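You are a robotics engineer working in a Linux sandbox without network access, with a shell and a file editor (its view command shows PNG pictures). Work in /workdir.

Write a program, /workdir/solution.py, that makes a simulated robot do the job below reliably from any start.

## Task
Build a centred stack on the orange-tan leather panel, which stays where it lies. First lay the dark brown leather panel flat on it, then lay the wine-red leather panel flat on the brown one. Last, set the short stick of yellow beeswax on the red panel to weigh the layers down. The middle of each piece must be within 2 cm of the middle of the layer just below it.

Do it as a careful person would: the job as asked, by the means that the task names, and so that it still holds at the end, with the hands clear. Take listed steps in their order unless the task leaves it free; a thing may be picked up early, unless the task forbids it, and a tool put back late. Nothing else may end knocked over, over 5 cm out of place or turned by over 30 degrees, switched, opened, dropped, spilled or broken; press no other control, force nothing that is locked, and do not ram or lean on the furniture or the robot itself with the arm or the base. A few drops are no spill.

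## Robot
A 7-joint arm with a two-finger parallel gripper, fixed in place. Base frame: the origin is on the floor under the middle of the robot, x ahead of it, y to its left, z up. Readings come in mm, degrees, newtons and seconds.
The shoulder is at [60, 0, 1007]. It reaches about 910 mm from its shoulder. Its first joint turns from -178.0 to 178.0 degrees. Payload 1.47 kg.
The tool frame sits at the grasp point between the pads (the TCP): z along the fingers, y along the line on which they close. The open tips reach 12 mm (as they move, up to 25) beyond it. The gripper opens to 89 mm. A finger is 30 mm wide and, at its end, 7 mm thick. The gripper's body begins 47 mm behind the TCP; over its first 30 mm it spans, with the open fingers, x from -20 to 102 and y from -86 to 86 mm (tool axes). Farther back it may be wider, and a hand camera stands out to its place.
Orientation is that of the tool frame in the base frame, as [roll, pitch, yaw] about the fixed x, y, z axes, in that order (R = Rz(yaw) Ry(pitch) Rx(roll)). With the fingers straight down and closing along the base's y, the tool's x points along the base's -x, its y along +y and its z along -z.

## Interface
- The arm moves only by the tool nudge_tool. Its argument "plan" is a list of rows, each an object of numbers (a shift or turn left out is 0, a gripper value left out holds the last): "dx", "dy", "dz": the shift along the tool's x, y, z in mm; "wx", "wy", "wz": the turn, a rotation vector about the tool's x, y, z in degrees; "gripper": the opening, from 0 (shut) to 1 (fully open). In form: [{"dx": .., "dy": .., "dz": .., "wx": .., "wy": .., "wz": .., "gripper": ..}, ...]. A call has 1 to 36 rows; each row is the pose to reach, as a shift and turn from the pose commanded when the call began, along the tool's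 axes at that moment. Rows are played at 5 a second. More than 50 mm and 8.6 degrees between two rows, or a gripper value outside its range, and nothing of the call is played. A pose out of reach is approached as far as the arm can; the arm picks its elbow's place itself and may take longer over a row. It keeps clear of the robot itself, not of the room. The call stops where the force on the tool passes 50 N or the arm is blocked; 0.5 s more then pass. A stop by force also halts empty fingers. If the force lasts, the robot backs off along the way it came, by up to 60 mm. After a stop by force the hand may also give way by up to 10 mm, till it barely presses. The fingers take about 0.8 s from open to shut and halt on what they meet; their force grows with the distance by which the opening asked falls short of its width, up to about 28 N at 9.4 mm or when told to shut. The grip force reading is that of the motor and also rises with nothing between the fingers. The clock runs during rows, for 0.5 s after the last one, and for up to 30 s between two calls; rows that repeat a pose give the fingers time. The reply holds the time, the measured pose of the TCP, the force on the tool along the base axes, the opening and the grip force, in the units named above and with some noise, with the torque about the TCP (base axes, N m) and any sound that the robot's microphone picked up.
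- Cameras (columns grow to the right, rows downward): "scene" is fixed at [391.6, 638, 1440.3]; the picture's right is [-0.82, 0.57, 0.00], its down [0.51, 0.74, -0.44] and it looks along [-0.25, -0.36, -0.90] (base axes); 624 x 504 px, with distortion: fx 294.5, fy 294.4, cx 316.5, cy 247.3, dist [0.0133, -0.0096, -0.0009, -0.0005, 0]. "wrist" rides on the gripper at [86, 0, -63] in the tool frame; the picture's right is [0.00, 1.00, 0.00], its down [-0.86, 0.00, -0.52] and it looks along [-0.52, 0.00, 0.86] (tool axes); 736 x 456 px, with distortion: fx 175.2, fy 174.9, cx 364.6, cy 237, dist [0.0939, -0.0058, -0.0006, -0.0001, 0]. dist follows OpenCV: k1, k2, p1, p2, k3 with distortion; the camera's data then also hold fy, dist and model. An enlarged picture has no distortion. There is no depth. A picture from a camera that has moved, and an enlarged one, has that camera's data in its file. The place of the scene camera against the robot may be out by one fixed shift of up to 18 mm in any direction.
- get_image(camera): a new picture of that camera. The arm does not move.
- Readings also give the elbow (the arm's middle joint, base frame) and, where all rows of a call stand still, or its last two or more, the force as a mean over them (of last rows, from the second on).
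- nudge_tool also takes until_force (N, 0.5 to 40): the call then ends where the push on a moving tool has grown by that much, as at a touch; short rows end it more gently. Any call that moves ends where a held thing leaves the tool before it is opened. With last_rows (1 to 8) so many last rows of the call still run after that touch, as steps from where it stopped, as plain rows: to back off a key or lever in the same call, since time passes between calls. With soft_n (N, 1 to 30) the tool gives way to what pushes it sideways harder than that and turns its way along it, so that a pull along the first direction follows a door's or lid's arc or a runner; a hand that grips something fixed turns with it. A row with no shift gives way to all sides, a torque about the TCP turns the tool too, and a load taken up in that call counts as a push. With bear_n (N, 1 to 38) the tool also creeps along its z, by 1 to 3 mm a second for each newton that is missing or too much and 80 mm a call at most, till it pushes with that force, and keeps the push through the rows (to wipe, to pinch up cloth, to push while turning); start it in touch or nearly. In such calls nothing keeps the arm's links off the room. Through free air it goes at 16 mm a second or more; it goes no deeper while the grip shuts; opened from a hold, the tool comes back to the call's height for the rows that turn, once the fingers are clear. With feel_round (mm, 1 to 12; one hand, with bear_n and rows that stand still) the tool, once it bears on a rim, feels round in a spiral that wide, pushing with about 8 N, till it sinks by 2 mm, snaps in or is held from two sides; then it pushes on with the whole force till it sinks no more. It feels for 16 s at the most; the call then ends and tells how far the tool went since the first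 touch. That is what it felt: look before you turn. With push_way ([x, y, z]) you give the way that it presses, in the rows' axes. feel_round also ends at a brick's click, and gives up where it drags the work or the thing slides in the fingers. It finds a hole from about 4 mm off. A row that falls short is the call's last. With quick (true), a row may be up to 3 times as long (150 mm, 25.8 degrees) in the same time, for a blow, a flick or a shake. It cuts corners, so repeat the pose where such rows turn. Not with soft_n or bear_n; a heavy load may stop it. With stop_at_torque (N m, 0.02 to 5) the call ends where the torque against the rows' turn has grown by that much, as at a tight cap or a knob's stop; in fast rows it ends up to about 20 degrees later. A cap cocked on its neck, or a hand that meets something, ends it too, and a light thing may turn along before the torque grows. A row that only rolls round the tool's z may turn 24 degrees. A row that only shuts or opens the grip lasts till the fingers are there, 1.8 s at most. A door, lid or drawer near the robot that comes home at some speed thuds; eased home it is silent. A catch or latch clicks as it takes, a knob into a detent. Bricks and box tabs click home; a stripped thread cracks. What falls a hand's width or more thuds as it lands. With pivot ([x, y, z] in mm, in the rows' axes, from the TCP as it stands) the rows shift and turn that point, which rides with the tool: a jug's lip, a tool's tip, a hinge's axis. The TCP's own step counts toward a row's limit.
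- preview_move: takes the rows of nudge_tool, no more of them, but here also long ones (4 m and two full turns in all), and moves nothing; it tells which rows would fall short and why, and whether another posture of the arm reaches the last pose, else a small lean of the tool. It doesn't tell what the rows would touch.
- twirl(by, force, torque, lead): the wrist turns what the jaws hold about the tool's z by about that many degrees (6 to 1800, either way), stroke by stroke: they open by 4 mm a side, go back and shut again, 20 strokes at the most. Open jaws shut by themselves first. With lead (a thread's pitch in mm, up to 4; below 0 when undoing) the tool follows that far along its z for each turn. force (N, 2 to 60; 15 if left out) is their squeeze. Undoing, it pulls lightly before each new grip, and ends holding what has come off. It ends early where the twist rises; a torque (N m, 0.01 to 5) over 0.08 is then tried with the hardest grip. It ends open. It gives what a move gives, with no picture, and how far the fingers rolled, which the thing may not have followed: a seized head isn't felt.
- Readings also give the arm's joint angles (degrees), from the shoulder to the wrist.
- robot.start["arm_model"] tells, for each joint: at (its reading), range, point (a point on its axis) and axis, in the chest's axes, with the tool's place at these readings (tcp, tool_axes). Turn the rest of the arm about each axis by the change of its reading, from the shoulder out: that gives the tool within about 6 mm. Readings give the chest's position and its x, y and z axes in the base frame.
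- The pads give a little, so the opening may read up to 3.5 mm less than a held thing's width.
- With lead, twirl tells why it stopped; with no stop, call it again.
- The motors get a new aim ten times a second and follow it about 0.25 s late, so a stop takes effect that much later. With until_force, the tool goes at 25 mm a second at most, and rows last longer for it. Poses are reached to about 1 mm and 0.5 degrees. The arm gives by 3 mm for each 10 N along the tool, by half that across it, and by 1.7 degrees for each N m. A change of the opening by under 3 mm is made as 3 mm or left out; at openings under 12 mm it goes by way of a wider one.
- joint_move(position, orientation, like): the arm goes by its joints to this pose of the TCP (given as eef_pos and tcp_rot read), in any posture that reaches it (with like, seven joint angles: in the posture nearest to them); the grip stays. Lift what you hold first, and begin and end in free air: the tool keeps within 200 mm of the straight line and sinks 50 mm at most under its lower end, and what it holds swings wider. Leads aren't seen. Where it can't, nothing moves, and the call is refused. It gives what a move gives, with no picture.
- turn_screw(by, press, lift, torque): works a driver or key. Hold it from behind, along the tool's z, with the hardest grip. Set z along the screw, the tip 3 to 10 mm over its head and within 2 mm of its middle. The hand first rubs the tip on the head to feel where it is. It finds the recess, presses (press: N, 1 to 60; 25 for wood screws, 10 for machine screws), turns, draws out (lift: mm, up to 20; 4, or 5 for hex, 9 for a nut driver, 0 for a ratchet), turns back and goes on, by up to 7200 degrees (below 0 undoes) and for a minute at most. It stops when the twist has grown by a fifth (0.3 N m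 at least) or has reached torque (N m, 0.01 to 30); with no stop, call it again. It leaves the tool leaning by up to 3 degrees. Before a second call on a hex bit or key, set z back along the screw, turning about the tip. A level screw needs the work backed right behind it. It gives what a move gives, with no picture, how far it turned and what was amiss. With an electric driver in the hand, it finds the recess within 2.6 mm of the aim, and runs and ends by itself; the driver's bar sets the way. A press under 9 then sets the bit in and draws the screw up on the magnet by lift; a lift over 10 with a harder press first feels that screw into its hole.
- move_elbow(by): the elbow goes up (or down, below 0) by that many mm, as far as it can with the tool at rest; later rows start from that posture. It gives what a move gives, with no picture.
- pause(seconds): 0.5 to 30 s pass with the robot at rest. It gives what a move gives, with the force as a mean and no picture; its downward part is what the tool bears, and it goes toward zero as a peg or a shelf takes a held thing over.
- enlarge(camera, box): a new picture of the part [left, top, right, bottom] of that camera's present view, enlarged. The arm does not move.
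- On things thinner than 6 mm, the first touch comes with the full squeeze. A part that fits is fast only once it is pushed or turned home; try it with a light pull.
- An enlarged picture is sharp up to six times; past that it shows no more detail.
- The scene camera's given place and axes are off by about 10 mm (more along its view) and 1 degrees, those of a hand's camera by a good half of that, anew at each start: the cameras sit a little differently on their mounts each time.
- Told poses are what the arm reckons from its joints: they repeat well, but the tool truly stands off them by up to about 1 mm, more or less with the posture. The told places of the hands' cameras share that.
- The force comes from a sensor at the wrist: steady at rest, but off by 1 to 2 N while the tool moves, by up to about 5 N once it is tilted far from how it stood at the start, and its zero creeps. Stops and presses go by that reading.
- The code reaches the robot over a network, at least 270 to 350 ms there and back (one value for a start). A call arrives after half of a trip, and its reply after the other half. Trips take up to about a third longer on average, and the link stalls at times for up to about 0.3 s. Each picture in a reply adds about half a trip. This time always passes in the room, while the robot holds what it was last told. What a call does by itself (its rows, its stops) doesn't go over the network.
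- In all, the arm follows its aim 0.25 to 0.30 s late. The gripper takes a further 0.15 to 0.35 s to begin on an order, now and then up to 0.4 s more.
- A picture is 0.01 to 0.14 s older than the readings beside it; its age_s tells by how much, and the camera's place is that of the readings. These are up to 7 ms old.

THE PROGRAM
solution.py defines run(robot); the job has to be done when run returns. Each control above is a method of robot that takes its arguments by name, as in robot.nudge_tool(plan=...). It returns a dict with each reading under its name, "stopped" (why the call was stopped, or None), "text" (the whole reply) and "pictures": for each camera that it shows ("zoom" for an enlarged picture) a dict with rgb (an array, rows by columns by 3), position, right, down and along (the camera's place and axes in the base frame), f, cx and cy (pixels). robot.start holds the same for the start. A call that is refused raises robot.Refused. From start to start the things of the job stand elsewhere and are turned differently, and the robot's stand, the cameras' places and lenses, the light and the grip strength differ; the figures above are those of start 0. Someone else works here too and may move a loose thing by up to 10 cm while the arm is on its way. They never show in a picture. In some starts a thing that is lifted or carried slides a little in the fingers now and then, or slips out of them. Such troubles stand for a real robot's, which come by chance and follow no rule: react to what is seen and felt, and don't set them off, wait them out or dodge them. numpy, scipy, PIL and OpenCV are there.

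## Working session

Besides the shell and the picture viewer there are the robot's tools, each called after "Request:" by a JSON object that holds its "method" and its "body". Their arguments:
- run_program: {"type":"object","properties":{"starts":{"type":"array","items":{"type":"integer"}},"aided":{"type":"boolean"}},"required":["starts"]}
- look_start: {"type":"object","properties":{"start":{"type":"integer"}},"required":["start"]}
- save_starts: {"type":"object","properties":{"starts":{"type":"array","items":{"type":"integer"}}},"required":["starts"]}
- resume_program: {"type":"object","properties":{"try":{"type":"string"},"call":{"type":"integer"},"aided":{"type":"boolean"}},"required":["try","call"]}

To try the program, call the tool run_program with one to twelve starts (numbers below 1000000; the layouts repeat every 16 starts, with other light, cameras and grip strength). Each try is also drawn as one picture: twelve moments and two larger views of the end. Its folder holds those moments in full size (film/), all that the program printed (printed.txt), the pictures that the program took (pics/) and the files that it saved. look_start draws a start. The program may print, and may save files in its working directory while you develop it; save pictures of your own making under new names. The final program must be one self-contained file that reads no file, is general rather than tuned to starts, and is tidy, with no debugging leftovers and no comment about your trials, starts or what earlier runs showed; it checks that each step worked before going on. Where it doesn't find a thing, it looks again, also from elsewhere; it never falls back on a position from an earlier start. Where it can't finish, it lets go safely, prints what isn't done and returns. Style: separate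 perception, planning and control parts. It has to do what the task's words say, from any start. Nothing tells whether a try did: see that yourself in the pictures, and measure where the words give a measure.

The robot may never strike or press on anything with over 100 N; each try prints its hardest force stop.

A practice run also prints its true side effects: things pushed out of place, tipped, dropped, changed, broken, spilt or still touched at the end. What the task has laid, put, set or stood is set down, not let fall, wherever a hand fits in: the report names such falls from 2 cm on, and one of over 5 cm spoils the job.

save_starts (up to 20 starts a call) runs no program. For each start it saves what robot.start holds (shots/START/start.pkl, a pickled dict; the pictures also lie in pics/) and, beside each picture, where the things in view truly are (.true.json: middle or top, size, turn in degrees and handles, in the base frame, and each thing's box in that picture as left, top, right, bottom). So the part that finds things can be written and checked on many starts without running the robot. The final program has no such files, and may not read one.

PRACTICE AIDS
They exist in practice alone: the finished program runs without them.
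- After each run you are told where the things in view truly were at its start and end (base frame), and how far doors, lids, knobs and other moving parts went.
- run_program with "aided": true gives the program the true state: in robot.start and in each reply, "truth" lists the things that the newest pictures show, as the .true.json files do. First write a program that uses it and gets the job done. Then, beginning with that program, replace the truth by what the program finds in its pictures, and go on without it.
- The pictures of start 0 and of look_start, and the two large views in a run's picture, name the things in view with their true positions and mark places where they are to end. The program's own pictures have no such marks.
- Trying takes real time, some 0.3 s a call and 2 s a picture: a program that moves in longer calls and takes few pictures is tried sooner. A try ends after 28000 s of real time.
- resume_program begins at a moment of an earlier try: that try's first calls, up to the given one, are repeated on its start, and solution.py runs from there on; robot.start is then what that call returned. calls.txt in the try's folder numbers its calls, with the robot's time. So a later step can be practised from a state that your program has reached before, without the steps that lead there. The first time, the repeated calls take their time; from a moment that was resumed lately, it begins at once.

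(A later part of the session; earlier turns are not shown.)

Request:
{"method": "run_program", "body": {"starts": [2008,2009,2010,2011,2012,2013,2014,2015]}}

```text
start 2008: the program ran to its end; ended at 197 s after 84 calls; force stops 0; side effects: none; picture: runs/029_start2008/film.png
truly, at the start (base frame, mm): stiff leather panel middle [201.0, 632.0, 761.0], turned -139.0 degrees; stiff leather panel middle [77.0, 565.0, 761.0], turned -96.0 degrees; stiff leather panel middle [427.0, 450.0, 761.0], turned -130.0 degrees; beeswax block middle [168.0, 413.0, 770.0], turned 3.0 degrees; felt dauber middle [148.0, 326.0, 787.0], turned -135.0 degrees; nail brush middle [240.0, 234.0, 777.0], turned -45.0 degrees; stiff leather panel middle [346.0, 411.0, 761.0], turned -137.0 degrees; empty bobbin middle [378.0, 259.0, 766.0], turned -55.0 degrees; empty bobbin middle [413.0, 294.0, 766.0], turned -95.0 degrees
truly, at the end (base frame, mm): stiff leather panel middle [76.0, 572.0, 764.0], turned -96.0 degrees; stiff leather panel middle [77.0, 565.0, 761.0], turned -96.0 degrees; stiff leather panel middle [76.0, 572.0, 767.0], turned -86.0 degrees; beeswax block middle [76.0, 572.0, 779.0], turned 4.0 degrees; felt dauber middle [148.0, 326.0, 787.0], turned -135.0 degrees; zip tape middle [295.0, 707.0, 762.0], turned to 0.0 degrees (shut 0.0, open 100.0); zip slider middle [298.0, 705.0, 762.0], slid to 0.0 (shut 0.0, open 312.0); zip pull middle [305.0, 697.0, 765.0], turned to -0.0 degrees (shut 0.0, open 165.0); zip tape middle [336.0, 662.0, 761.0], turned to 0.0 degrees (shut 0.0, open 100.0); zip tape middle [301.0, 746.0, 764.0], turned to 0.0 degrees (shut 0.0, open 100.0); zip tape middle [349.0, 697.0, 763.0], turned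 to -0.1 degrees (shut 0.0, open 100.0); zip tape middle [373.0, 615.0, 762.0], turned to -0.0 degrees (shut 0.0, open 100.0); zip tape middle [322.0, 760.0, 763.0], turned to -0.0 degrees (shut 0.0, open 100.0); stiff leather panel middle [346.0, 411.0, 761.0], turned -137.0 degrees; zip tape middle [361.0, 714.0, 762.0], turned to 0.0 degrees (shut 0.0, open 100.0); fine metal zip middle [393.0, 652.0, 764.0], turned -135.0 degrees
truly, parts that move: zip tape turns from 0 (shut) to 100 (open) degrees: -0 at the start, -0 to -0 on the way, -0 at the end; zip tape turns from 0 (shut) to 100 (open) degrees: 0 at the start, 0 to 0 on the way, 0 at the end; zip tape turns from 0 (shut) to 100 (open) degrees: 0 at the start, 0 to 0 on the way, 0 at the end; zip tape turns from 0 (shut) to 100 (open) degrees: -0 at the start, -0.1 to -0 on the way, -0.1 at the end; zip tape turns from 0 (shut) to 100 (open) degrees: -0.1 at the start, -0.2 to -0.1 on the way, -0.2 at the end; zip tape turns from 0 (shut) to 100 (open) degrees: -0 at the start, -0 to -0 on the way, -0 at the end; zip tape turns from 0 (shut) to 100 (open) degrees: 0 at the start, 0 to 0.2 on the way, 0.2 at the end; zip tape turns from 0 (shut) to 100 (open) degrees: 0 at the start, 0 to 0 on the way, 0 at the end
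The brown panel lies 7 mm off the middle of the orange panel.
The red panel lies 1 mm off the middle of the brown panel.
The beeswax lies 0 mm off the middle of the red panel.

start 2009: the program ran to its end; ended at 241 s after 119 calls; force stops 0; side effects: none; picture: runs/029_start2009/film.png
truly, at the start (base frame, mm): stiff leather panel middle [-16.0, 610.0, 761.0], turned -139.0 degrees; stiff leather panel middle [425.0, 576.0, 761.0], turned -133.0 degrees; stiff leather panel middle [230.0, 675.0, 761.0], turned -130.0 degrees; beeswax block middle [118.0, 753.0, 770.0], turned 169.0 degrees; felt dauber middle [139.0, 476.0, 787.0], turned -135.0 degrees; nail brush middle [231.0, 384.0, 777.0], turned -45.0 degrees
truly, at the end (base frame, mm): stiff leather panel middle [425.0, 576.0, 761.0], turned -133.0 degrees; stiff leather panel middle [425.0, 576.0, 767.0], turned -133.0 degrees; beeswax block middle [428.0, 579.0, 779.0], turned 137.0 degrees; zip tape middle [485.0, 619.0, 762.0], turned to -0.0 degrees (shut 0.0, open 100.0); zip tape middle [447.0, 664.0, 762.0], turned to 0.0 degrees (shut 0.0, open 100.0); stiff leather panel middle [337.0, 561.0, 761.0], turned -137.0 degrees; zip tape middle [526.0, 570.0, 763.0], turned to -0.0 degrees (shut 0.0, open 100.0); empty bobbin middle [440.0, 479.0, 766.0], turned -135.0 degrees; gold-toothed zip middle [491.0, 658.0, 762.0], turned -135.0 degrees; lower zip slider middle [528.0, 569.0, 762.0], slid to -0.0 (shut 0.0, open 344.0); lower zip pull middle [533.0, 563.0, 765.0], turned to -0.0 degrees (shut 0.0, open 165.0); zip tape middle [537.0, 608.0, 762.0], turned to 0.0 degrees (shut 0.0, open 100.0); zip tape middle [452.0, 701.0, 761.0], turned to 0.0 degrees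 (shut 0.0, open 100.0); zip slider middle [446.0, 704.0, 762.0], slid to 0.0 (shut 0.0, open 103.0); zip pull middle [441.0, 710.0, 765.0], turned to -0.0 degrees (shut 0.0, open 165.0); two-way coil zip middle [408.0, 709.0, 764.0], turned -135.0 degrees
truly, parts that move: zip tape turns from 0 (shut) to 100 (open) degrees: 0 at the start, 0 to 0 on the way, 0 at the end; zip tape turns from 0 (shut) to 100 (open) degrees: -0 at the start, -0 to -0 on the way, -0 at the end; zip pull turns from 0 (shut) to 165 (open) degrees: -0 at the start, -0 to -0 on the way, -0 at the end; zip slider slides from 0 (shut) to 312 (open) mm: -0 at the start, -0 to -0 on the way, -0 at the end; zip tape turns from 0 (shut) to 100 (open) degrees: 0 at the start, 0 to 0 on the way, 0 at the end; zip tape turns from 0 (shut) to 100 (open) degrees: -0 at the start, -0 to -0 on the way, -0 at the end; zip tape turns from 0 (shut) to 100 (open) degrees: -0.1 at the start, -0.1 to -0.1 on the way, -0.1 at the end; zip tape turns from 0 (shut) to 100 (open) degrees: 0 at the start, 0 to 0 on the way, 0 at the end
The brown panel lies 0 mm off the middle of the orange panel.
The red panel lies 1 mm off the middle of the brown panel.
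The beeswax lies 2 mm off the middle of the red panel.

start 2010: the program ran to its end; ended at 175 s after 72 calls; force stops 0; side effects: none; picture: runs/029_start2010/film.png
truly, at the start (base frame, mm): stiff leather panel middle [277.0, 608.0, 761.0], turned -139.0 degrees; stiff leather panel middle [171.0, 669.0, 761.0], turned -35.0 degrees; stiff leather panel middle [267.0, 471.0, 761.0], turned -130.0 degrees; beeswax block middle [66.0, 619.0, 770.0], turned 95.0 degrees; nail brush middle [296.0, 320.0, 777.0], turned -45.0 degrees; empty bobbin middle [433.0, 344.0, 766.0], turned -55.0 degrees; felt dauber middle [204.0, 412.0, 787.0], turned -135.0 degrees; stiff leather panel middle [402.0, 496.0, 761.0], turned -137.0 degrees; empty bobbin middle [469.0, 380.0, 766.0], turned -95.0 degrees; empty bobbin middle [504.0, 415.0, 766.0], turned -135.0 degrees; job card middle [527.0, 296.0, 761.0], turned -131.0 degrees; zip tape middle [520.0, 584.0, 762.0], turned to -0.0 degrees (shut 0.0, open 100.0); zip tape middle [562.0, 534.0, 763.0], turned to -0.0 degrees (shut 0.0, open 100.0); zip tape middle [482.0, 628.0, 762.0], turned to 0.0 degrees (shut 0.0, open 100.0); zip tape middle [572.0, 573.0, 762.0], turned to 0.0 degrees (shut 0.0, open 100.0); ink pad middle [515.0, 143.0, 768.0], turned -135.0 degrees
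truly, at the end (base frame, mm): stiff leather panel middle [169.0, 669.0, 764.0], turned 145.0 degrees; stiff leather panel middle [171.0, 669.0, 761.0], turned -35.0 degrees; stiff leather panel middle [169.0, 670.0, 767.0], turned 145.0 degrees; beeswax block middle [172.0, 671.0, 779.0], turned 85.0 degrees; zip pull middle [341.0, 803.0, 765.0], turned to -0.0 degrees (shut 0.0, open 165.0); zip tape middle [330.0, 813.0, 762.0], turned to 0.0 degrees (shut 0.0, open 100.0); zip slider middle [333.0, 811.0, 762.0], slid to -0.0 (shut 0.0, open 312.0); zip tape middle [408.0, 721.0, 762.0], turned to -0.0 degrees (shut 0.0, open 100.0); zip tape middle [337.0, 852.0, 764.0], turned to 0.0 degrees (shut 0.0, open 100.0); felt dauber middle [204.0, 412.0, 787.0], turned -135.0 degrees; zip slider middle [346.0, 875.0, 762.0], slid to -0.0 (shut 0.0, open 364.0); zip pull middle [339.0, 883.0, 765.0], turned to -0.0 degrees (shut 0.0, open 165.0); zip tape middle [357.0, 866.0, 763.0], turned to -0.0 degrees (shut 0.0, open 100.0); two-way coil zip middle [443.0, 674.0, 764.0], turned -135.0 degrees; zip tape middle [364.0, 883.0, 761.0], turned to -0.0 degrees (shut 0.0, open 100.0); stiff leather panel middle [402.0, 496.0, 761.0], turned -137.0 degrees
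truly, parts that move: zip tape turns from 0 (shut) to 100 (open) degrees: -0 at the start, -0 to -0 on the way, -0 at the end; zip tape turns from 0 (shut) to 100 (open) degrees: -0 at the start, -0 to -0 on the way, -0 at the end; zip tape turns from 0 (shut) to 100 (open) degrees: 0 at the start, 0 to 0 on the way, 0 at the end; zip tape turns from 0 (shut) to 100 (open) degrees: 0 at the start, 0 to 0 on the way, 0 at the end; zip tape turns from 0 (shut) to 100 (open) degrees: 0 at the start, 0 to 0 on the way, 0 at the end; zip pull turns from 0 (shut) to 165 (open) degrees: -0 at the start, -0 to -0 on the way, -0 at the end; zip tape turns from 0 (shut) to 100 (open) degrees: -0 at the start, -0 to -0 on the way, -0 at the end; zip slider slides from 0 (shut) to 312 (open) mm: -0 at the start, -0 to -0 on the way, -0 at the end
The brown panel lies 2 mm off the middle of the orange panel.
The red panel lies 1 mm off the middle of the brown panel.
The beeswax lies 1 mm off the middle of the red panel.

start 2011: the program ran to its end; ended at 166 s after 72 calls; force stops 0; side effects: none; picture: runs/029_start2011/film.png
truly, at the start (base frame, mm): stiff leather panel middle [132.0, 593.0, 761.0], turned -139.0 degrees; stiff leather panel middle [175.0, 665.0, 761.0], turned 43.0 degrees; stiff leather panel middle [231.0, 460.0, 761.0], turned -130.0 degrees; beeswax block middle [13.0, 494.0, 770.0], turned -70.0 degrees; felt dauber middle [88.0, 456.0, 787.0], turned -135.0 degrees; nail brush middle [180.0, 364.0, 777.0], turned -45.0 degrees; stiff leather panel middle [286.0, 541.0, 761.0], turned -137.0 degrees; empty bobbin middle [318.0, 389.0, 766.0], turned -55.0 degrees
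truly, at the end (base frame, mm): stiff leather panel middle [174.0, 666.0, 764.0], turned -137.0 degrees; stiff leather panel middle [175.0, 665.0, 761.0], turned 43.0 degrees; stiff leather panel middle [174.0, 666.0, 767.0], turned -137.0 degrees; beeswax block middle [174.0, 667.0, 779.0], turned -46.0 degrees; stiff leather panel middle [286.0, 541.0, 761.0], turned -137.0 degrees; zip tape middle [331.0, 742.0, 762.0], turned to 0.0 degrees (shut 0.0, open 100.0); zip slider middle [333.0, 740.0, 762.0], slid to -0.0 (shut 0.0, open 312.0); zip pull middle [341.0, 732.0, 765.0], turned to -0.0 degrees (shut 0.0, open 165.0); zip tape middle [337.0, 781.0, 764.0], turned to 0.0 degrees (shut 0.0, open 100.0); zip tape middle [371.0, 697.0, 761.0], turned to 0.0 degrees (shut 0.0, open 100.0); felt dauber middle [88.0, 456.0, 787.0], turned -135.0 degrees; zip pull middle [339.0, 812.0, 765.0], turned to -0.0 degrees (shut 0.0, open 165.0); zip tape middle [384.0, 732.0, 763.0], turned to -0.0 degrees (shut 0.0, open 100.0); zip slider middle [346.0, 804.0, 762.0], slid to -0.0 (shut 0.0, open 364.0); zip tape middle [357.0, 795.0, 763.0], turned to -0.0 degrees (shut 0.0, open 100.0); zip tape middle [408.0, 650.0, 762.0], turned to -0.0 degrees (shut 0.0, open 100.0)
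truly, parts that move: zip tape turns from 0 (shut) to 100 (open) degrees: 0 at the start, 0 to 0 on the way, 0 at the end; zip slider slides from 0 (shut) to 312 (open) mm: -0 at the start, -0 to -0 on the way, -0 at the end; zip pull turns from 0 (shut) to 165 (open) degrees: -0 at the start, -0 to -0 on the way, -0 at the end; zip tape turns from 0 (shut) to 100 (open) degrees: 0 at the start, 0 to 0 on the way, 0 at the end; zip tape turns from 0 (shut) to 100 (open) degrees: 0 at the start, 0 to 0 on the way, 0 at the end; zip tape turns from 0 (shut) to 100 (open) degrees: -0 at the start, -0 to -0 on the way, -0 at the end; zip tape turns from 0 (shut) to 100 (open) degrees: -0 at the start, -0 to -0 on the way, -0 at the end; zip pull turns from 0 (shut) to 165 (open) degrees: -0 at the start, -0 to -0 on the way, -0 at the end
The brown panel lies 0 mm off the middle of the orange panel.
The red panel lies 0 mm off the middle of the brown panel.
The beeswax lies 2 mm off the middle of the red panel.

start 2012: the program ran to its end; ended at 198 s after 89 calls; force stops 0; side effects: none; picture: runs/029_start2012/film.png
truly, at the start (base frame, mm): stiff leather panel middle [100.0, 617.0, 761.0], turned -139.0 degrees; stiff leather panel middle [197.0, 462.0, 761.0], turned -20.0 degrees; stiff leather panel middle [281.0, 361.0, 761.0], turned -130.0 degrees; beeswax block middle [68.0, 372.0, 770.0], turned 41.0 degrees; nail brush middle [231.0, 243.0, 777.0], turned -45.0 degrees; felt dauber middle [139.0, 334.0, 787.0], turned -135.0 degrees; empty bobbin middle [369.0, 267.0, 766.0], turned -55.0 degrees; stiff leather panel middle [337.0, 419.0, 761.0], turned -137.0 degrees; empty bobbin middle [404.0, 303.0, 766.0], turned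 -95.0 degrees; empty bobbin middle [440.0, 338.0, 766.0], turned -135.0 degrees; job card middle [462.0, 220.0, 761.0], turned -131.0 degrees; zip tape middle [449.0, 513.0, 762.0], turned to -0.0 degrees (shut 0.0, open 100.0); zip tape middle [491.0, 463.0, 763.0], turned to -0.0 degrees (shut 0.0, open 100.0); lower zip slider middle [493.0, 463.0, 762.0], slid to -0.0 (shut 0.0, open 344.0); zip tape middle [412.0, 558.0, 762.0], turned to 0.0 degrees (shut 0.0, open 100.0); ink pad middle [450.0, 66.0, 768.0], turned -135.0 degrees
truly, at the end (base frame, mm): stiff leather panel middle [198.0, 464.0, 764.0], turned 160.0 degrees; stiff leather panel middle [197.0, 462.0, 761.0], turned -20.0 degrees; stiff leather panel middle [198.0, 464.0, 767.0], turned 161.0 degrees; beeswax block middle [195.0, 462.0, 779.0], turned 75.0 degrees; felt dauber middle [139.0, 334.0, 787.0], turned -135.0 degrees; stiff leather panel middle [338.0, 420.0, 761.0], turned -137.0 degrees; nail brush middle [231.0, 243.0, 777.0], turned -45.0 degrees; two-way coil zip middle [373.0, 603.0, 764.0], turned -135.0 degrees; zip tape middle [412.0, 558.0, 762.0], turned to 0.0 degrees (shut 0.0, open 100.0); zip tape middle [337.0, 650.0, 762.0], turned to -0.0 degrees (shut 0.0, open 100.0); zip pull middle [405.0, 604.0, 765.0], turned to -0.0 degrees (shut 0.0, open 165.0); zip slider middle [410.0, 598.0, 762.0], slid to 0.0 (shut 0.0, open 103.0); zip tape middle [417.0, 595.0, 761.0], turned to 0.0 degrees (shut 0.0, open 100.0); zip tape middle [300.0, 697.0, 761.0], turned to 0.0 degrees (shut 0.0, open 100.0); zip tape middle [449.0, 513.0, 762.0], turned to -0.0 degrees (shut 0.0, open 100.0); empty bobbin middle [369.0, 267.0, 766.0], turned -55.0 degrees
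truly, parts that move: zip tape turns from 0 (shut) to 100 (open) degrees: -0 at the start, -0 to -0 on the way, -0 at the end; zip tape turns from 0 (shut) to 100 (open) degrees: -0 at the start, -0 to -0 on the way, -0 at the end; lower zip slider slides from 0 (shut) to 344 (open) mm: -0 at the start, -0 to -0 on the way, -0 at the end; zip tape turns from 0 (shut) to 100 (open) degrees: 0 at the start, 0 to 0 on the way, 0 at the end; zip tape turns from 0 (shut) to 100 (open) degrees: -0 at the start, -0 to -0 on the way, -0 at the end; zip tape turns from 0 (shut) to 100 (open) degrees: 0 at the start, 0 to 0 on the way, 0 at the end; zip pull turns from 0 (shut) to 165 (open) degrees: -0 at the start, -0 to -0 on the way, -0 at the end; zip slider slides from 0 (shut) to 312 (open) mm: -0 at the start, -0 to -0 on the way, -0 at the end
The brown panel lies 2 mm off the middle of the orange panel.
The red panel lies 1 mm off the middle of the brown panel.
The beeswax lies 6 mm off the middle of the red panel.

start 2013: the program ran to its end; ended at 168 s after 72 calls; force stops 0; side effects: none; picture: runs/029_start2013/film.png
truly, at the start (base frame, mm): stiff leather panel middle [435.0, 440.0, 761.0], turned 176.0 degrees; stiff leather panel middle [602.0, 412.0, 761.0], turned 90.0 degrees; stiff leather panel middle [430.0, 300.0, 761.0], turned -175.0 degrees; beeswax block middle [335.0, 470.0, 770.0], turned -100.0 degrees; nail brush middle [335.0, 230.0, 777.0], turned -90.0 degrees; felt dauber middle [335.0, 360.0, 787.0], turned 180.0 degrees; empty bobbin middle [450.0, 150.0, 766.0], turned -100.0 degrees; stiff leather panel middle [535.0, 280.0, 761.0], turned 178.0 degrees; empty bobbin middle [500.0, 150.0, 766.0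], turned -140.0 degrees; empty bobbin middle [550.0, 150.0, 766.0], turned 180.0 degrees; job card middle [482.0, 51.0, 761.0], turned -176.0 degrees; ink pad middle [365.0, -50.0, 768.0], turned 180.0 degrees; zip tape middle [699.0, 271.0, 762.0], turned to -0.0 degrees (shut 0.0, open 100.0); two-way coil zip middle [690.0, 213.0, 764.0], turned 180.0 degrees; zip tape middle [706.0, 330.0, 761.0], turned to 0.0 degrees (shut 0.0, open 100.0); zip tape middle [685.0, 153.0, 762.0], turned to 0.0 degrees (shut 0.0, open 100.0)
truly, at the end (base frame, mm): stiff leather panel middle [604.0, 409.0, 767.0], turned 89.0 degrees; beeswax block middle [605.0, 408.0, 779.0], turned -121.0 degrees; zip pull middle [709.0, 376.0, 765.0], turned to -0.0 degrees (shut 0.0, open 165.0); zip tape middle [709.0, 391.0, 762.0], turned to 0.0 degrees (shut 0.0, open 100.0); zip slider middle [709.0, 388.0, 762.0], slid to -0.0 (shut 0.0, open 312.0); zip tape middle [706.0, 330.0, 761.0], turned to 0.0 degrees (shut 0.0, open 100.0); zip tape middle [741.0, 414.0, 764.0], turned to 0.0 degrees (shut 0.0, open 100.0); zip tape middle [739.0, 346.0, 763.0], turned to -0.0 degrees (shut 0.0, open 100.0); stiff leather panel middle [535.0, 280.0, 761.0], turned 178.0 degrees; zip pull middle [764.0, 434.0, 765.0], turned to -0.0 degrees (shut 0.0, open 165.0); zip slider middle [763.0, 424.0, 762.0], slid to -0.0 (shut 0.0, open 364.0); zip tape middle [765.0, 409.0, 763.0], turned to -0.0 degrees (shut 0.0, open 100.0); zip tape middle [699.0, 271.0, 762.0], turned to -0.0 degrees (shut 0.0, open 100.0); zip tape middle [761.0, 349.0, 762.0], turned to 0.0 degrees (shut 0.0, open 100.0); zip tape middle [782.0, 417.0, 761.0], turned to -0.0 degrees (shut 0.0, open 100.0); zip slider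 middle [783.0, 437.0, 762.0], slid to 0.0 (shut 0.0, open 403.0)
truly, parts that move: zip tape turns from 0 (shut) to 100 (open) degrees: -0 at the start, -0 to -0 on the way, -0 at the end; zip tape turns from 0 (shut) to 100 (open) degrees: 0 at the start, 0 to 0 on the way, 0 at the end; zip tape turns from 0 (shut) to 100 (open) degrees: 0 at the start, 0 to 0 on the way, 0 at the end; zip tape turns from 0 (shut) to 100 (open) degrees: 0 at the start, 0 to 0 on the way, 0 at the end; zip tape turns from 0 (shut) to 100 (open) degrees: 0 at the start, 0 to 0 on the way, 0 at the end; zip tape turns from 0 (shut) to 100 (open) degrees: -0 at the start, -0 to -0 on the way, -0 at the end; zip tape turns from 0 (shut) to 100 (open) degrees: -0 at the start, -0 to -0 on the way, -0 at the end; zip tape turns from 0 (shut) to 100 (open) degrees: 0 at the start, 0 to 0 on the way, 0 at the end
The brown panel lies 2 mm off the middle of the orange panel.
The red panel lies 1 mm off the middle of the brown panel.
The beeswax lies 2 mm off the middle of the red panel.

start 2014: the program ran to its end; ended at 190 s after 81 calls; force stops 0; side effects: wax block was dropped, not set down; picture: runs/029_start2014/film.png
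truly, at the start (base frame, mm): stiff leather panel middle [525.0, 379.0, 761.0], turned 176.0 degrees; stiff leather panel middle [633.0, 387.0, 761.0], turned -26.0 degrees; stiff leather panel middle [484.0, 219.0, 761.0], turned -175.0 degrees; beeswax block middle [357.0, 379.0, 770.0], turned 145.0 degrees; felt dauber middle [385.0, 313.0, 787.0], turned 180.0 degrees; nail brush middle [385.0, 183.0, 777.0], turned -90.0 degrees; stiff leather panel middle [585.0, 233.0, 761.0], turned 178.0 degrees
truly, at the end (base frame, mm): stiff leather panel middle [633.0, 387.0, 764.0], turned 154.0 degrees; stiff leather panel middle [633.0, 387.0, 761.0], turned -26.0 degrees; stiff leather panel middle [626.0, 379.0, 767.0], turned 151.0 degrees; beeswax block middle [627.0, 380.0, 779.0], turned 61.0 degrees; zip tape middle [759.0, 341.0, 762.0], turned to 0.0 degrees (shut 0.0, open 100.0); zip slider middle [759.0, 338.0, 762.0], slid to -0.0 (shut 0.0, open 312.0); zip pull middle [759.0, 326.0, 765.0], turned to -0.0 degrees (shut 0.0, open 165.0); stiff leather panel middle [585.0, 233.0, 761.0], turned 178.0 degrees; zip tape middle [756.0, 280.0, 761.0], turned to 0.0 degrees (shut 0.0, open 100.0); zip tape middle [791.0, 364.0, 764.0], turned to 0.0 degrees (shut 0.0, open 100.0); zip tape middle [789.0, 296.0, 763.0], turned to -0.0 degrees (shut 0.0, open 100.0); zip pull middle [814.0, 384.0, 765.0], turned to -0.0 degrees (shut 0.0, open 165.0); zip slider middle [813.0, 374.0, 762.0], slid to -0.0 (shut 0.0, open 364.0); zip tape middle [815.0, 359.0, 763.0], turned to -0.0 degrees (shut 0.0, open 100.0); zip tape middle [749.0, 221.0, 762.0], turned to -0.0 degrees (shut 0.0, open 100.0); zip tape middle [811.0, 299.0, 762.0], turned to 0.0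 degrees (shut 0.0, open 100.0)
truly, parts that move: zip pull turns from 0 (shut) to 165 (open) degrees: -0 at the start, -0 to -0 on the way, -0 at the end; zip tape turns from 0 (shut) to 100 (open) degrees: 0 at the start, 0 to 0 on the way, 0 at the end; zip slider slides from 0 (shut) to 312 (open) mm: -0 at the start, -0 to -0 on the way, -0 at the end; zip tape turns from 0 (shut) to 100 (open) degrees: 0 at the start, 0 to 0 on the way, 0 at the end; zip tape turns from 0 (shut) to 100 (open) degrees: -0 at the start, -0 to -0 on the way, -0 at the end; zip tape turns from 0 (shut) to 100 (open) degrees: -0 at the start, -0 to -0 on the way, -0 at the end; zip tape turns from 0 (shut) to 100 (open) degrees: 0 at the start, 0 to 0 on the way, 0 at the end; zip tape turns from 0 (shut) to 100 (open) degrees: -0 at the start, -0 to -0 on the way, -0 at the end
The brown panel lies 0 mm off the middle of the orange panel.
The red panel lies 10 mm off the middle of the brown panel.
The beeswax lies 1 mm off the middle of the red panel.

start 2015: the program ran to its end; ended at 182 s after 73 calls; force stops 0; side effects: none; picture: runs/029_start2015/film.png
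truly, at the start (base frame, mm): stiff leather panel middle [165.0, 664.0, 761.0], turned -139.0 degrees; stiff leather panel middle [206.0, 735.0, 761.0], turned -141.0 degrees; stiff leather panel middle [184.0, 379.0, 761.0], turned -130.0 degrees; beeswax block middle [3.0, 518.0, 770.0], turned 15.0 degrees
truly, at the end (base frame, mm): stiff leather panel middle [206.0, 736.0, 761.0], turned -142.0 degrees; stiff leather panel middle [207.0, 734.0, 767.0], turned -141.0 degrees; beeswax block middle [207.0, 736.0, 779.0], turned 79.0 degrees; zip tape middle [295.0, 778.0, 762.0], turned to 0.0 degrees (shut 0.0, open 100.0); zip slider middle [298.0, 776.0, 762.0], slid to -0.0 (shut 0.0, open 312.0); zip pull middle [305.0, 768.0, 765.0], turned to -0.0 degrees (shut 0.0, open 165.0); zip tape middle [301.0, 817.0, 764.0], turned to 0.0 degrees (shut 0.0, open 100.0); zip tape middle [336.0, 733.0, 761.0], turned to 0.0 degrees (shut 0.0, open 100.0); zip pull middle [303.0, 848.0, 765.0], turned to -0.0 degrees (shut 0.0, open 165.0); zip tape middle [349.0, 767.0, 763.0], turned to -0.0 degrees (shut 0.0, open 100.0); zip slider middle [311.0, 839.0, 762.0], slid to -0.0 (shut 0.0, open 364.0); zip tape middle [322.0, 831.0, 763.0], turned to -0.0 degrees (shut 0.0, open 100.0); zip tape middle [361.0, 785.0, 762.0], turned to 0.0 degrees (shut 0.0, open 100.0); zip tape middle [328.0, 847.0, 761.0], turned to -0.0 degrees (shut 0.0, open 100.0); zip slider middle [315.0, 862.0, 762.0], slid to 0.0 (shut 0.0, open 403.0); zip pull middle [305.0, 873.0, 765.0], turned to -0.0 degrees (shut 0.0, open 165.0)
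truly, parts that move: zip tape turns from 0 (shut) to 100 (open) degrees: -0 at the start, -0 to -0 on the way, -0 at the end; zip tape turns from 0 (shut) to 100 (open) degrees: 0 at the start, 0 to 0 on the way, 0 at the end; zip tape turns from 0 (shut) to 100 (open) degrees: 0 at the start, 0 to 0 on the way, 0 at the end; zip tape turns from 0 (shut) to 100 (open) degrees: -0.1 at the start, -0.1 to -0.1 on the way, -0.1 at the end; zip tape turns from 0 (shut) to 100 (open) degrees: -0 at the start, -0 to -0 on the way, -0 at the end; zip pull turns from 0 (shut) to 165 (open) degrees: -0 at the start, -0 to -0 on the way, -0 at the end; zip slider slides from 0 (shut) to 312 (open) mm: -0 at the start, -0 to -0 on the way, -0 at the end; zip pull turns from 0 (shut) to 165 (open) degrees: -0 at the start, -0 to -0 on the way, -0 at the end
The brown panel lies 1 mm off the middle of the orange panel.
The red panel lies 1 mm off the middle of the brown panel.
The beeswax lies 1 mm off the middle of the red panel.
```

View /workdir/runs/028_start2006/film.png

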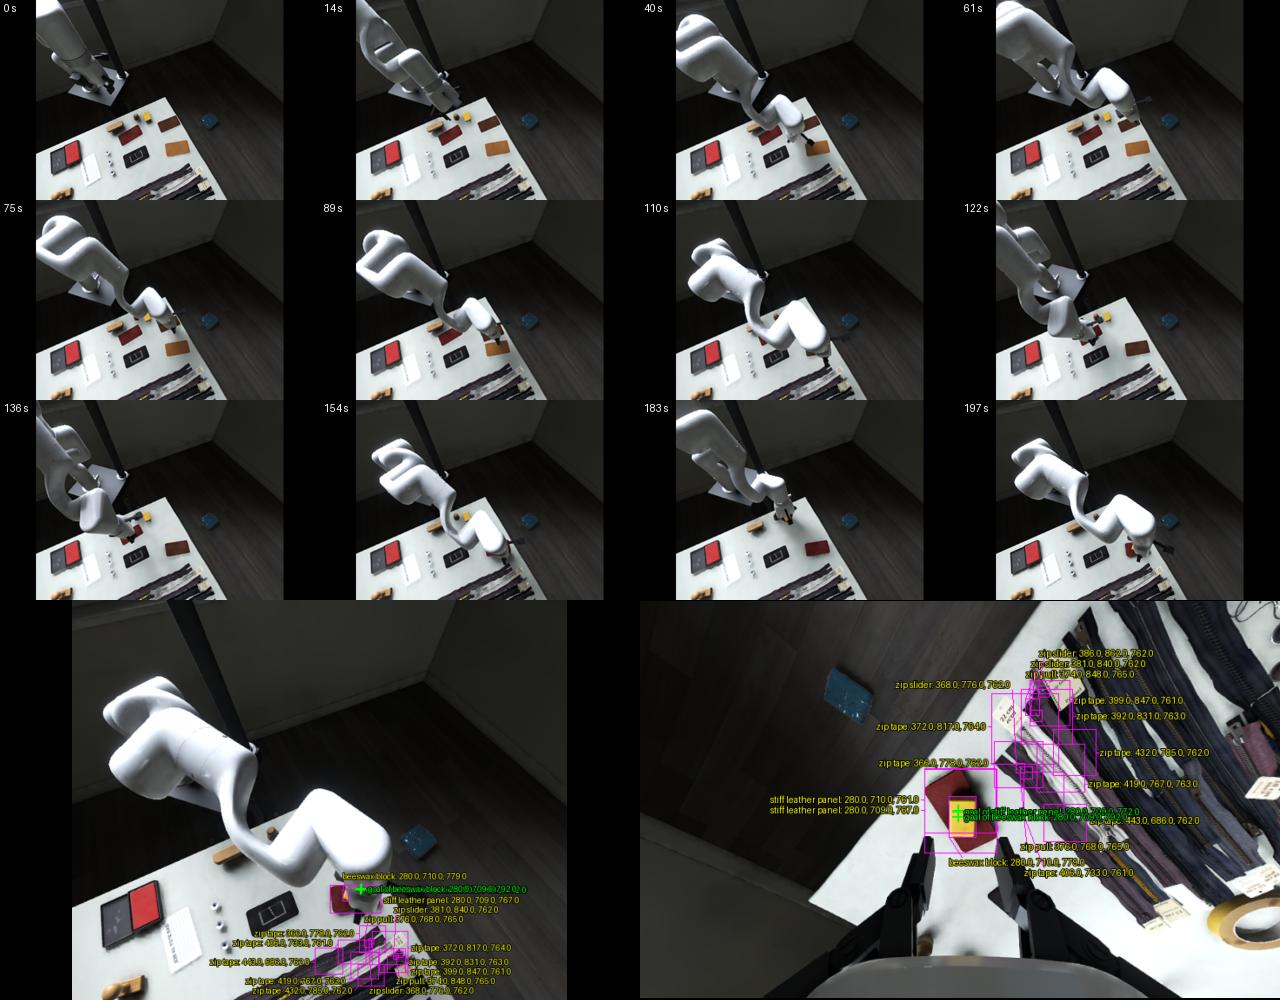

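```bash
cd /workdir/runs/029_start2014 && ls . pics film; cat calls.txt | tail -40 | cut -c1-260; cat printed.txt
```

```text
.:
calls.txt
film
film.png
pics
printed.txt
solution.py

film:
00_0s.png
01_14s.png
02_47s.png
03_57s.png
04_87s.png
05_101s.png
06_107s.png
07_121s.png
08_137s.png
09_154s.png
10_174s.png
11_190s.png

pics:
000_scene.json
000_scene.png
000_wrist.json
000_wrist.png
003_wrist.json
003_wrist.png
005_wrist.json
005_wrist.png
008_wrist.json
008_wrist.png
010_wrist.json
010_wrist.png
013_wrist.json
013_wrist.png
015_wrist.json
015_wrist.png
021_wrist.json
021_wrist.png
029_wrist.json
029_wrist.png
033_wrist.json
033_wrist.png
041_wrist.json
041_wrist.png
047_wrist.json
047_wrist.png
051_wrist.json
051_wrist.png
055_wrist.json
055_wrist.png
064_wrist.json
064_wrist.png
068_wrist.json
068_wrist.png
071_wrist.json
071_wrist.png
081_wrist.json
081_wrist.png
085_wrist.json
085_wrist.png
088_wrist.json
088_wrist.png
095_wrist.json
095_wrist.png
101_wrist.json
101_wrist.png
42 117.6 s nudge_tool
43 118.0 s get_image
44 120.6 s nudge_tool
45 122.1 s nudge_tool
46 124.9 s nudge_tool
47 125.2 s preview_move
48 129.1 s nudge_tool
49 131.1 s nudge_tool
50 131.3 s get_image
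51 135.5 s joint_move
52 137.3 s nudge_tool
53 137.6 s get_image
54 139.6 s nudge_tool
55 142.5 s nudge_tool
56 142.8 s get_image
57 145.2 s nudge_tool
58 148.5 s nudge_tool
59 148.9 s preview_move
60 154.1 s nudge_tool
61 155.3 s nudge_tool
62 159.2 s nudge_tool
63 160.9 s nudge_tool
64 161.3 s get_image
65 164.4 s joint_move
66 165.8 s nudge_tool
67 166.1 s get_image
68 168.5 s nudge_tool
69 170.8 s nudge_tool
70 171.1 s get_image
71 173.7 s nudge_tool
72 177.1 s nudge_tool
73 177.5 s preview_move
74 179.2 s nudge_tool
75 181.3 s nudge_tool
76 181.6 s get_image
77 184.8 s nudge_tool
78 186.2 s nudge_tool
79 187.8 s nudge_tool
80 189.6 s nudge_tool
81 189.9 s get_image
The brown panel lies 0 mm off the middle of the orange panel.
The red panel lies 10 mm off the middle of the brown panel.
The beeswax lies 1 mm off the middle of the red panel.
```

View /workdir/runs/029_start2014/film.png

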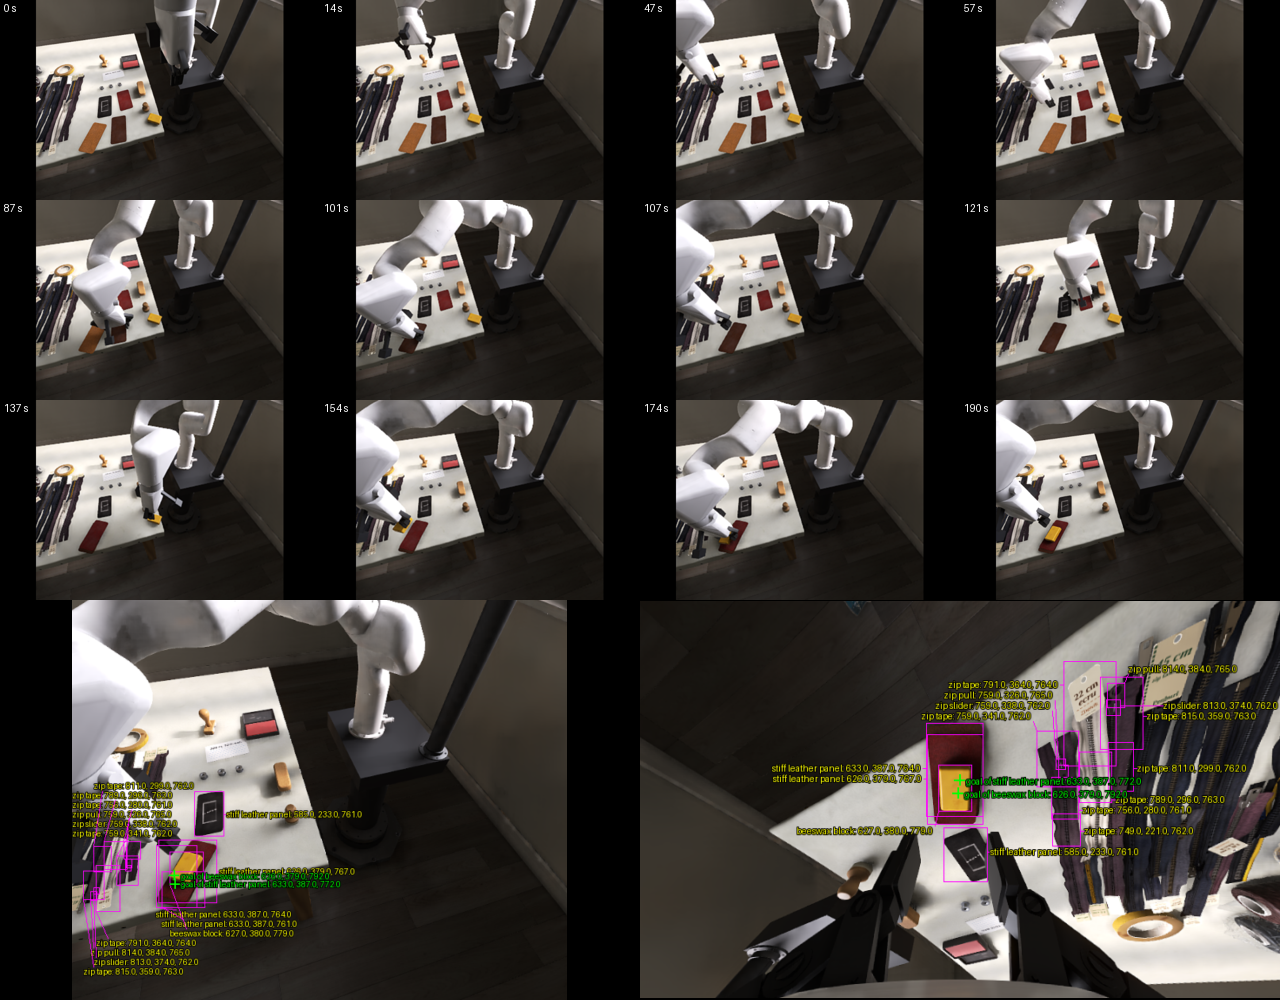

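```bash
cd /workdir && cat > solution.py <<'EOF'
def run(robot):
    s = robot.start
    print({k: s[k] for k in s if k in ("t", "eef_pos", "tcp_rot", "width", "grip_force", "stopped", "wrist_force")})
    print(s["text"][:900])
    r = robot.get_image(camera="wrist")
    for t in r.get("truth", []):
        if "wax" in t["name"] or "panel" in t["name"]:
            print(t["name"], t["centre"], t["yaw"], t.get("tilt"))
EOF
python3 - <<'EOF'
from PIL import Image
fs=['runs/029_start2014/pics/%s_wrist.png'%n for n in ('071','081','085','095')]
ims=[Image.open(f).convert('RGB') for f in fs]
W,H=ims[0].size
o=Image.new('RGB',(2*W,2*H))
for i,m in enumerate(ims): o.paste(m,((i%2)*W,(i//2)*H))
o.save('dev/m2014.png')
EOF
```

```text
(no output)
```

View /workdir/dev/m2014.png

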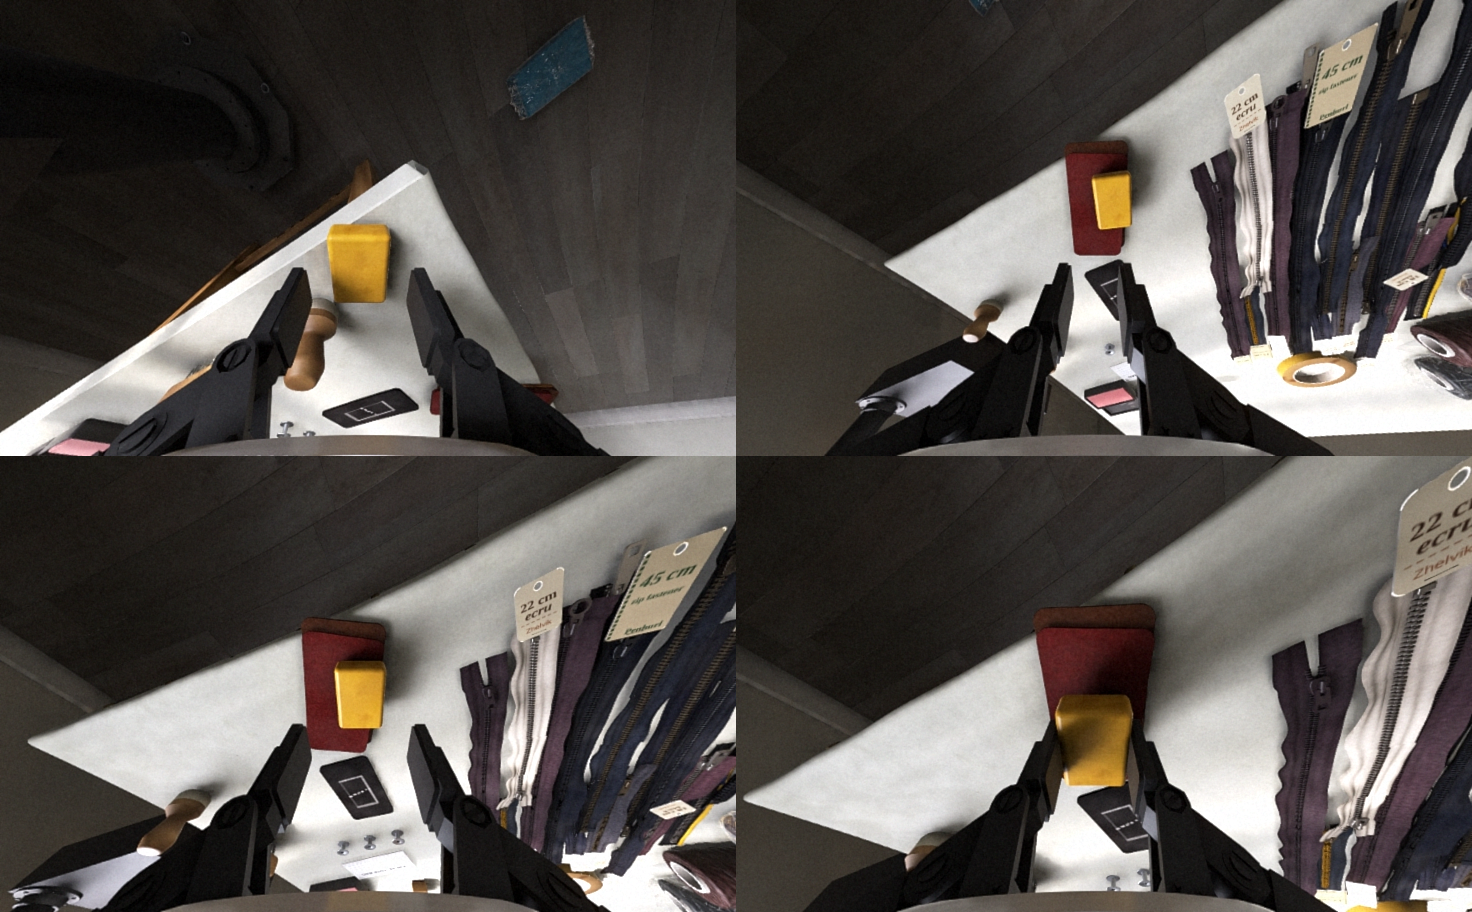

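Request:
{"method": "resume_program", "body": {"try": "029_start2014", "call": 60, "aided": true}}

```text
start 2014: the program ran to its end; ended at 155 s after 1 calls; force stops 0; side effects: wax block is still touched; picture: runs/030_start2014/film.png
truly, at the start (base frame, mm): stiff leather panel middle [525.0, 379.0, 761.0], turned 176.0 degrees; stiff leather panel middle [633.0, 387.0, 761.0], turned -26.0 degrees; stiff leather panel middle [484.0, 219.0, 761.0], turned -175.0 degrees; beeswax block middle [357.0, 379.0, 770.0], turned 145.0 degrees; felt dauber middle [385.0, 313.0, 787.0], turned 180.0 degrees; nail brush middle [385.0, 183.0, 777.0], turned -90.0 degrees; stiff leather panel middle [585.0, 233.0, 761.0], turned 178.0 degrees
truly, at the end (base frame, mm): stiff leather panel middle [633.0, 387.0, 764.0], turned 154.0 degrees; stiff leather panel middle [633.0, 387.0, 761.0], turned -26.0 degrees; stiff leather panel middle [626.0, 379.0, 767.0], turned 151.0 degrees; beeswax block middle [626.0, 378.0, 867.0], turned 61.0 degrees; zip tape middle [759.0, 341.0, 762.0], turned to 0.0 degrees (shut 0.0, open 100.0); zip slider middle [759.0, 338.0, 762.0], slid to -0.0 (shut 0.0, open 312.0); zip pull middle [759.0, 326.0, 765.0], turned to -0.0 degrees (shut 0.0, open 165.0); stiff leather panel middle [585.0, 233.0, 761.0], turned 178.0 degrees; zip tape middle [756.0, 280.0, 761.0], turned to 0.0 degrees (shut 0.0, open 100.0); zip tape middle [791.0, 364.0, 764.0], turned to 0.0 degrees (shut 0.0, open 100.0); zip tape middle [789.0, 296.0, 763.0], turned to -0.0 degrees (shut 0.0, open 100.0); zip pull middle [814.0, 384.0, 765.0], turned to -0.0 degrees (shut 0.0, open 165.0); zip slider middle [813.0, 374.0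, 762.0], slid to -0.0 (shut 0.0, open 364.0); zip tape middle [815.0, 359.0, 763.0], turned to -0.0 degrees (shut 0.0, open 100.0); zip tape middle [749.0, 221.0, 762.0], turned to -0.0 degrees (shut 0.0, open 100.0); zip tape middle [811.0, 299.0, 762.0], turned to 0.0 degrees (shut 0.0, open 100.0)
truly, parts that move: zip pull turns from 0 (shut) to 165 (open) degrees: -0 at the start, -0 to -0 on the way, -0 at the end; zip tape turns from 0 (shut) to 100 (open) degrees: 0 at the start, 0 to 0 on the way, 0 at the end; zip slider slides from 0 (shut) to 312 (open) mm: -0 at the start, -0 to -0 on the way, -0 at the end; zip tape turns from 0 (shut) to 100 (open) degrees: 0 at the start, 0 to 0 on the way, 0 at the end; zip tape turns from 0 (shut) to 100 (open) degrees: -0 at the start, -0 to -0 on the way, -0 at the end; zip tape turns from 0 (shut) to 100 (open) degrees: -0 at the start, -0 to -0 on the way, -0 at the end; zip tape turns from 0 (shut) to 100 (open) degrees: 0 at the start, 0 to 0 on the way, 0 at the end; zip tape turns from 0 (shut) to 100 (open) degrees: -0 at the start, -0 to -0 on the way, -0 at the end
{'stopped': None, 't': 154.1, 'eef_pos': [625.5, 378.4, 898.1], 'tcp_rot': [179.8, -0.1, 61.0], 'wrist_force': [0.0, -0.1, -0.2], 'width': 39.9, 'grip_force': 28.1}
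t: 154.1
eef_pos: [625.5, 378.4, 898.1]
tcp_rot: [179.8, -0.1, 61.0]
wrist_force: [0.0, -0.1, -0.2]
torque: [0.02, 0.0, 0.02]
width: 39.9
grip_force: 28.1
joint angles: [40.3, 48.6, -12.1, 57.6, 9.3, 74.4, -31.3]
elbow: [261.1, 156.1, 1162.1]
joints allow a turn about the tool's z of: [220.0, -150.0]
chest position: [0.0, -0.1, 1006.8]
chest axes: [[1.0, 0.0, 0.0], [0.0, 1.0, 0.0], [0.0, 0.0, 1.0]]
stiff leather panel [633.0, 387.0, 764.0] 154.0 0
stiff leather panel [633.0, 387.0, 761.0] -26.0 0
stiff leather panel [626.0, 379.0, 767.0] 151.0 0
beeswax block [626.0, 378.0, 867.0] 61.0 0
stiff leather panel [585.0, 233.0, 761.0] 178.0 0
```

Request:
{"method": "resume_program", "body": {"try": "029_start2014", "call": 61, "aided": true}}

```text
start 2014: the program ran to its end; ended at 157 s after 1 calls; force stops 0; side effects: none; picture: runs/031_start2014/film.png
truly, at the start (base frame, mm): stiff leather panel middle [525.0, 379.0, 761.0], turned 176.0 degrees; stiff leather panel middle [633.0, 387.0, 761.0], turned -26.0 degrees; stiff leather panel middle [484.0, 219.0, 761.0], turned -175.0 degrees; beeswax block middle [357.0, 379.0, 770.0], turned 145.0 degrees; felt dauber middle [385.0, 313.0, 787.0], turned 180.0 degrees; nail brush middle [385.0, 183.0, 777.0], turned -90.0 degrees; stiff leather panel middle [585.0, 233.0, 761.0], turned 178.0 degrees
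truly, at the end (base frame, mm): stiff leather panel middle [633.0, 387.0, 764.0], turned 154.0 degrees; stiff leather panel middle [633.0, 387.0, 761.0], turned -26.0 degrees; stiff leather panel middle [626.0, 379.0, 767.0], turned 151.0 degrees; beeswax block middle [444.0, 379.0, 770.0], turned 117.0 degrees; felt dauber middle [385.0, 313.0, 787.0], turned 180.0 degrees; stiff leather panel middle [585.0, 233.0, 761.0], turned 178.0 degrees; nail brush middle [385.0, 183.0, 777.0], turned -90.0 degrees; empty bobbin middle [500.0, 103.0, 766.0], turned -100.0 degrees; zip tape middle [759.0, 341.0, 762.0], turned to 0.0 degrees (shut 0.0, open 100.0); zip slider middle [759.0, 338.0, 762.0], slid to -0.0 (shut 0.0, open 312.0); empty bobbin middle [550.0, 103.0, 766.0], turned -140.0 degrees; zip pull middle [759.0, 326.0, 765.0], turned to -0.0 degrees (shut 0.0, open 165.0); zip tape middle [756.0, 280.0, 761.0], turned to 0.0 degrees (shut 0.0, open 100.0); empty bobbin middle [600.0, 103.0, 766.0], turned 180.0 degrees; zip tape middle [791.0, 364.0, 764.0], turned to 0.0 degrees (shut 0.0, open 100.0); zip tape middle [749.0, 221.0, 762.0], turned to -0.0 degrees (shut 0.0, open 100.0)
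truly, parts that move: zip tape turns from 0 (shut) to 100 (open) degrees: 0 at the start, 0 to 0 on the way, 0 at the end; zip slider slides from 0 (shut) to 312 (open) mm: -0 at the start, -0 to -0 on the way, -0 at the end; zip pull turns from 0 (shut) to 165 (open) degrees: -0 at the start, -0 to -0 on the way, -0 at the end; zip tape turns from 0 (shut) to 100 (open) degrees: 0 at the start, 0 to 0 on the way, 0 at the end; zip tape turns from 0 (shut) to 100 (open) degrees: 0 at the start, 0 to 0 on the way, 0 at the end; zip tape turns from 0 (shut) to 100 (open) degrees: -0 at the start, -0 to -0 on the way, -0 at the end
{'stopped': None, 't': 156.6, 'eef_pos': [476.7, 378.7, 813.9], 'tcp_rot': [-179.5, -0.1, 106.8], 'wrist_force': [-0.1, 0.1, 0.4], 'width': 29.3, 'grip_force': 0.1}
t: 156.6
eef_pos: [476.7, 378.7, 813.9]
tcp_rot: [-179.5, -0.1, 106.8]
wrist_force: [-0.1, 0.1, 0.4]
torque: [-0.01, -0.02, 0.0]
width: 29.3
grip_force: 0.1
joint angles: [45.8, 28.6, -4.1, 104.7, 3.1, 47.2, -66.8]
elbow: [192.1, 131.1, 1239.1]
joints allow a turn about the tool's z of: [270.0, -140.0]
chest position: [0.0, -0.1, 1006.8]
chest axes: [[1.0, 0.0, 0.0], [0.0, 1.0, 0.0], [0.0, 0.0, 1.0]]
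stiff leather panel [633.0, 387.0, 764.0] 154.0 0
stiff leather panel [633.0, 387.0, 761.0] -26.0 0
stiff leather panel [626.0, 379.0, 767.0] 151.0 0
beeswax block [444.0, 379.0, 770.0] 117.0 0
stiff leather panel [585.0, 233.0, 761.0] 178.0 0
```

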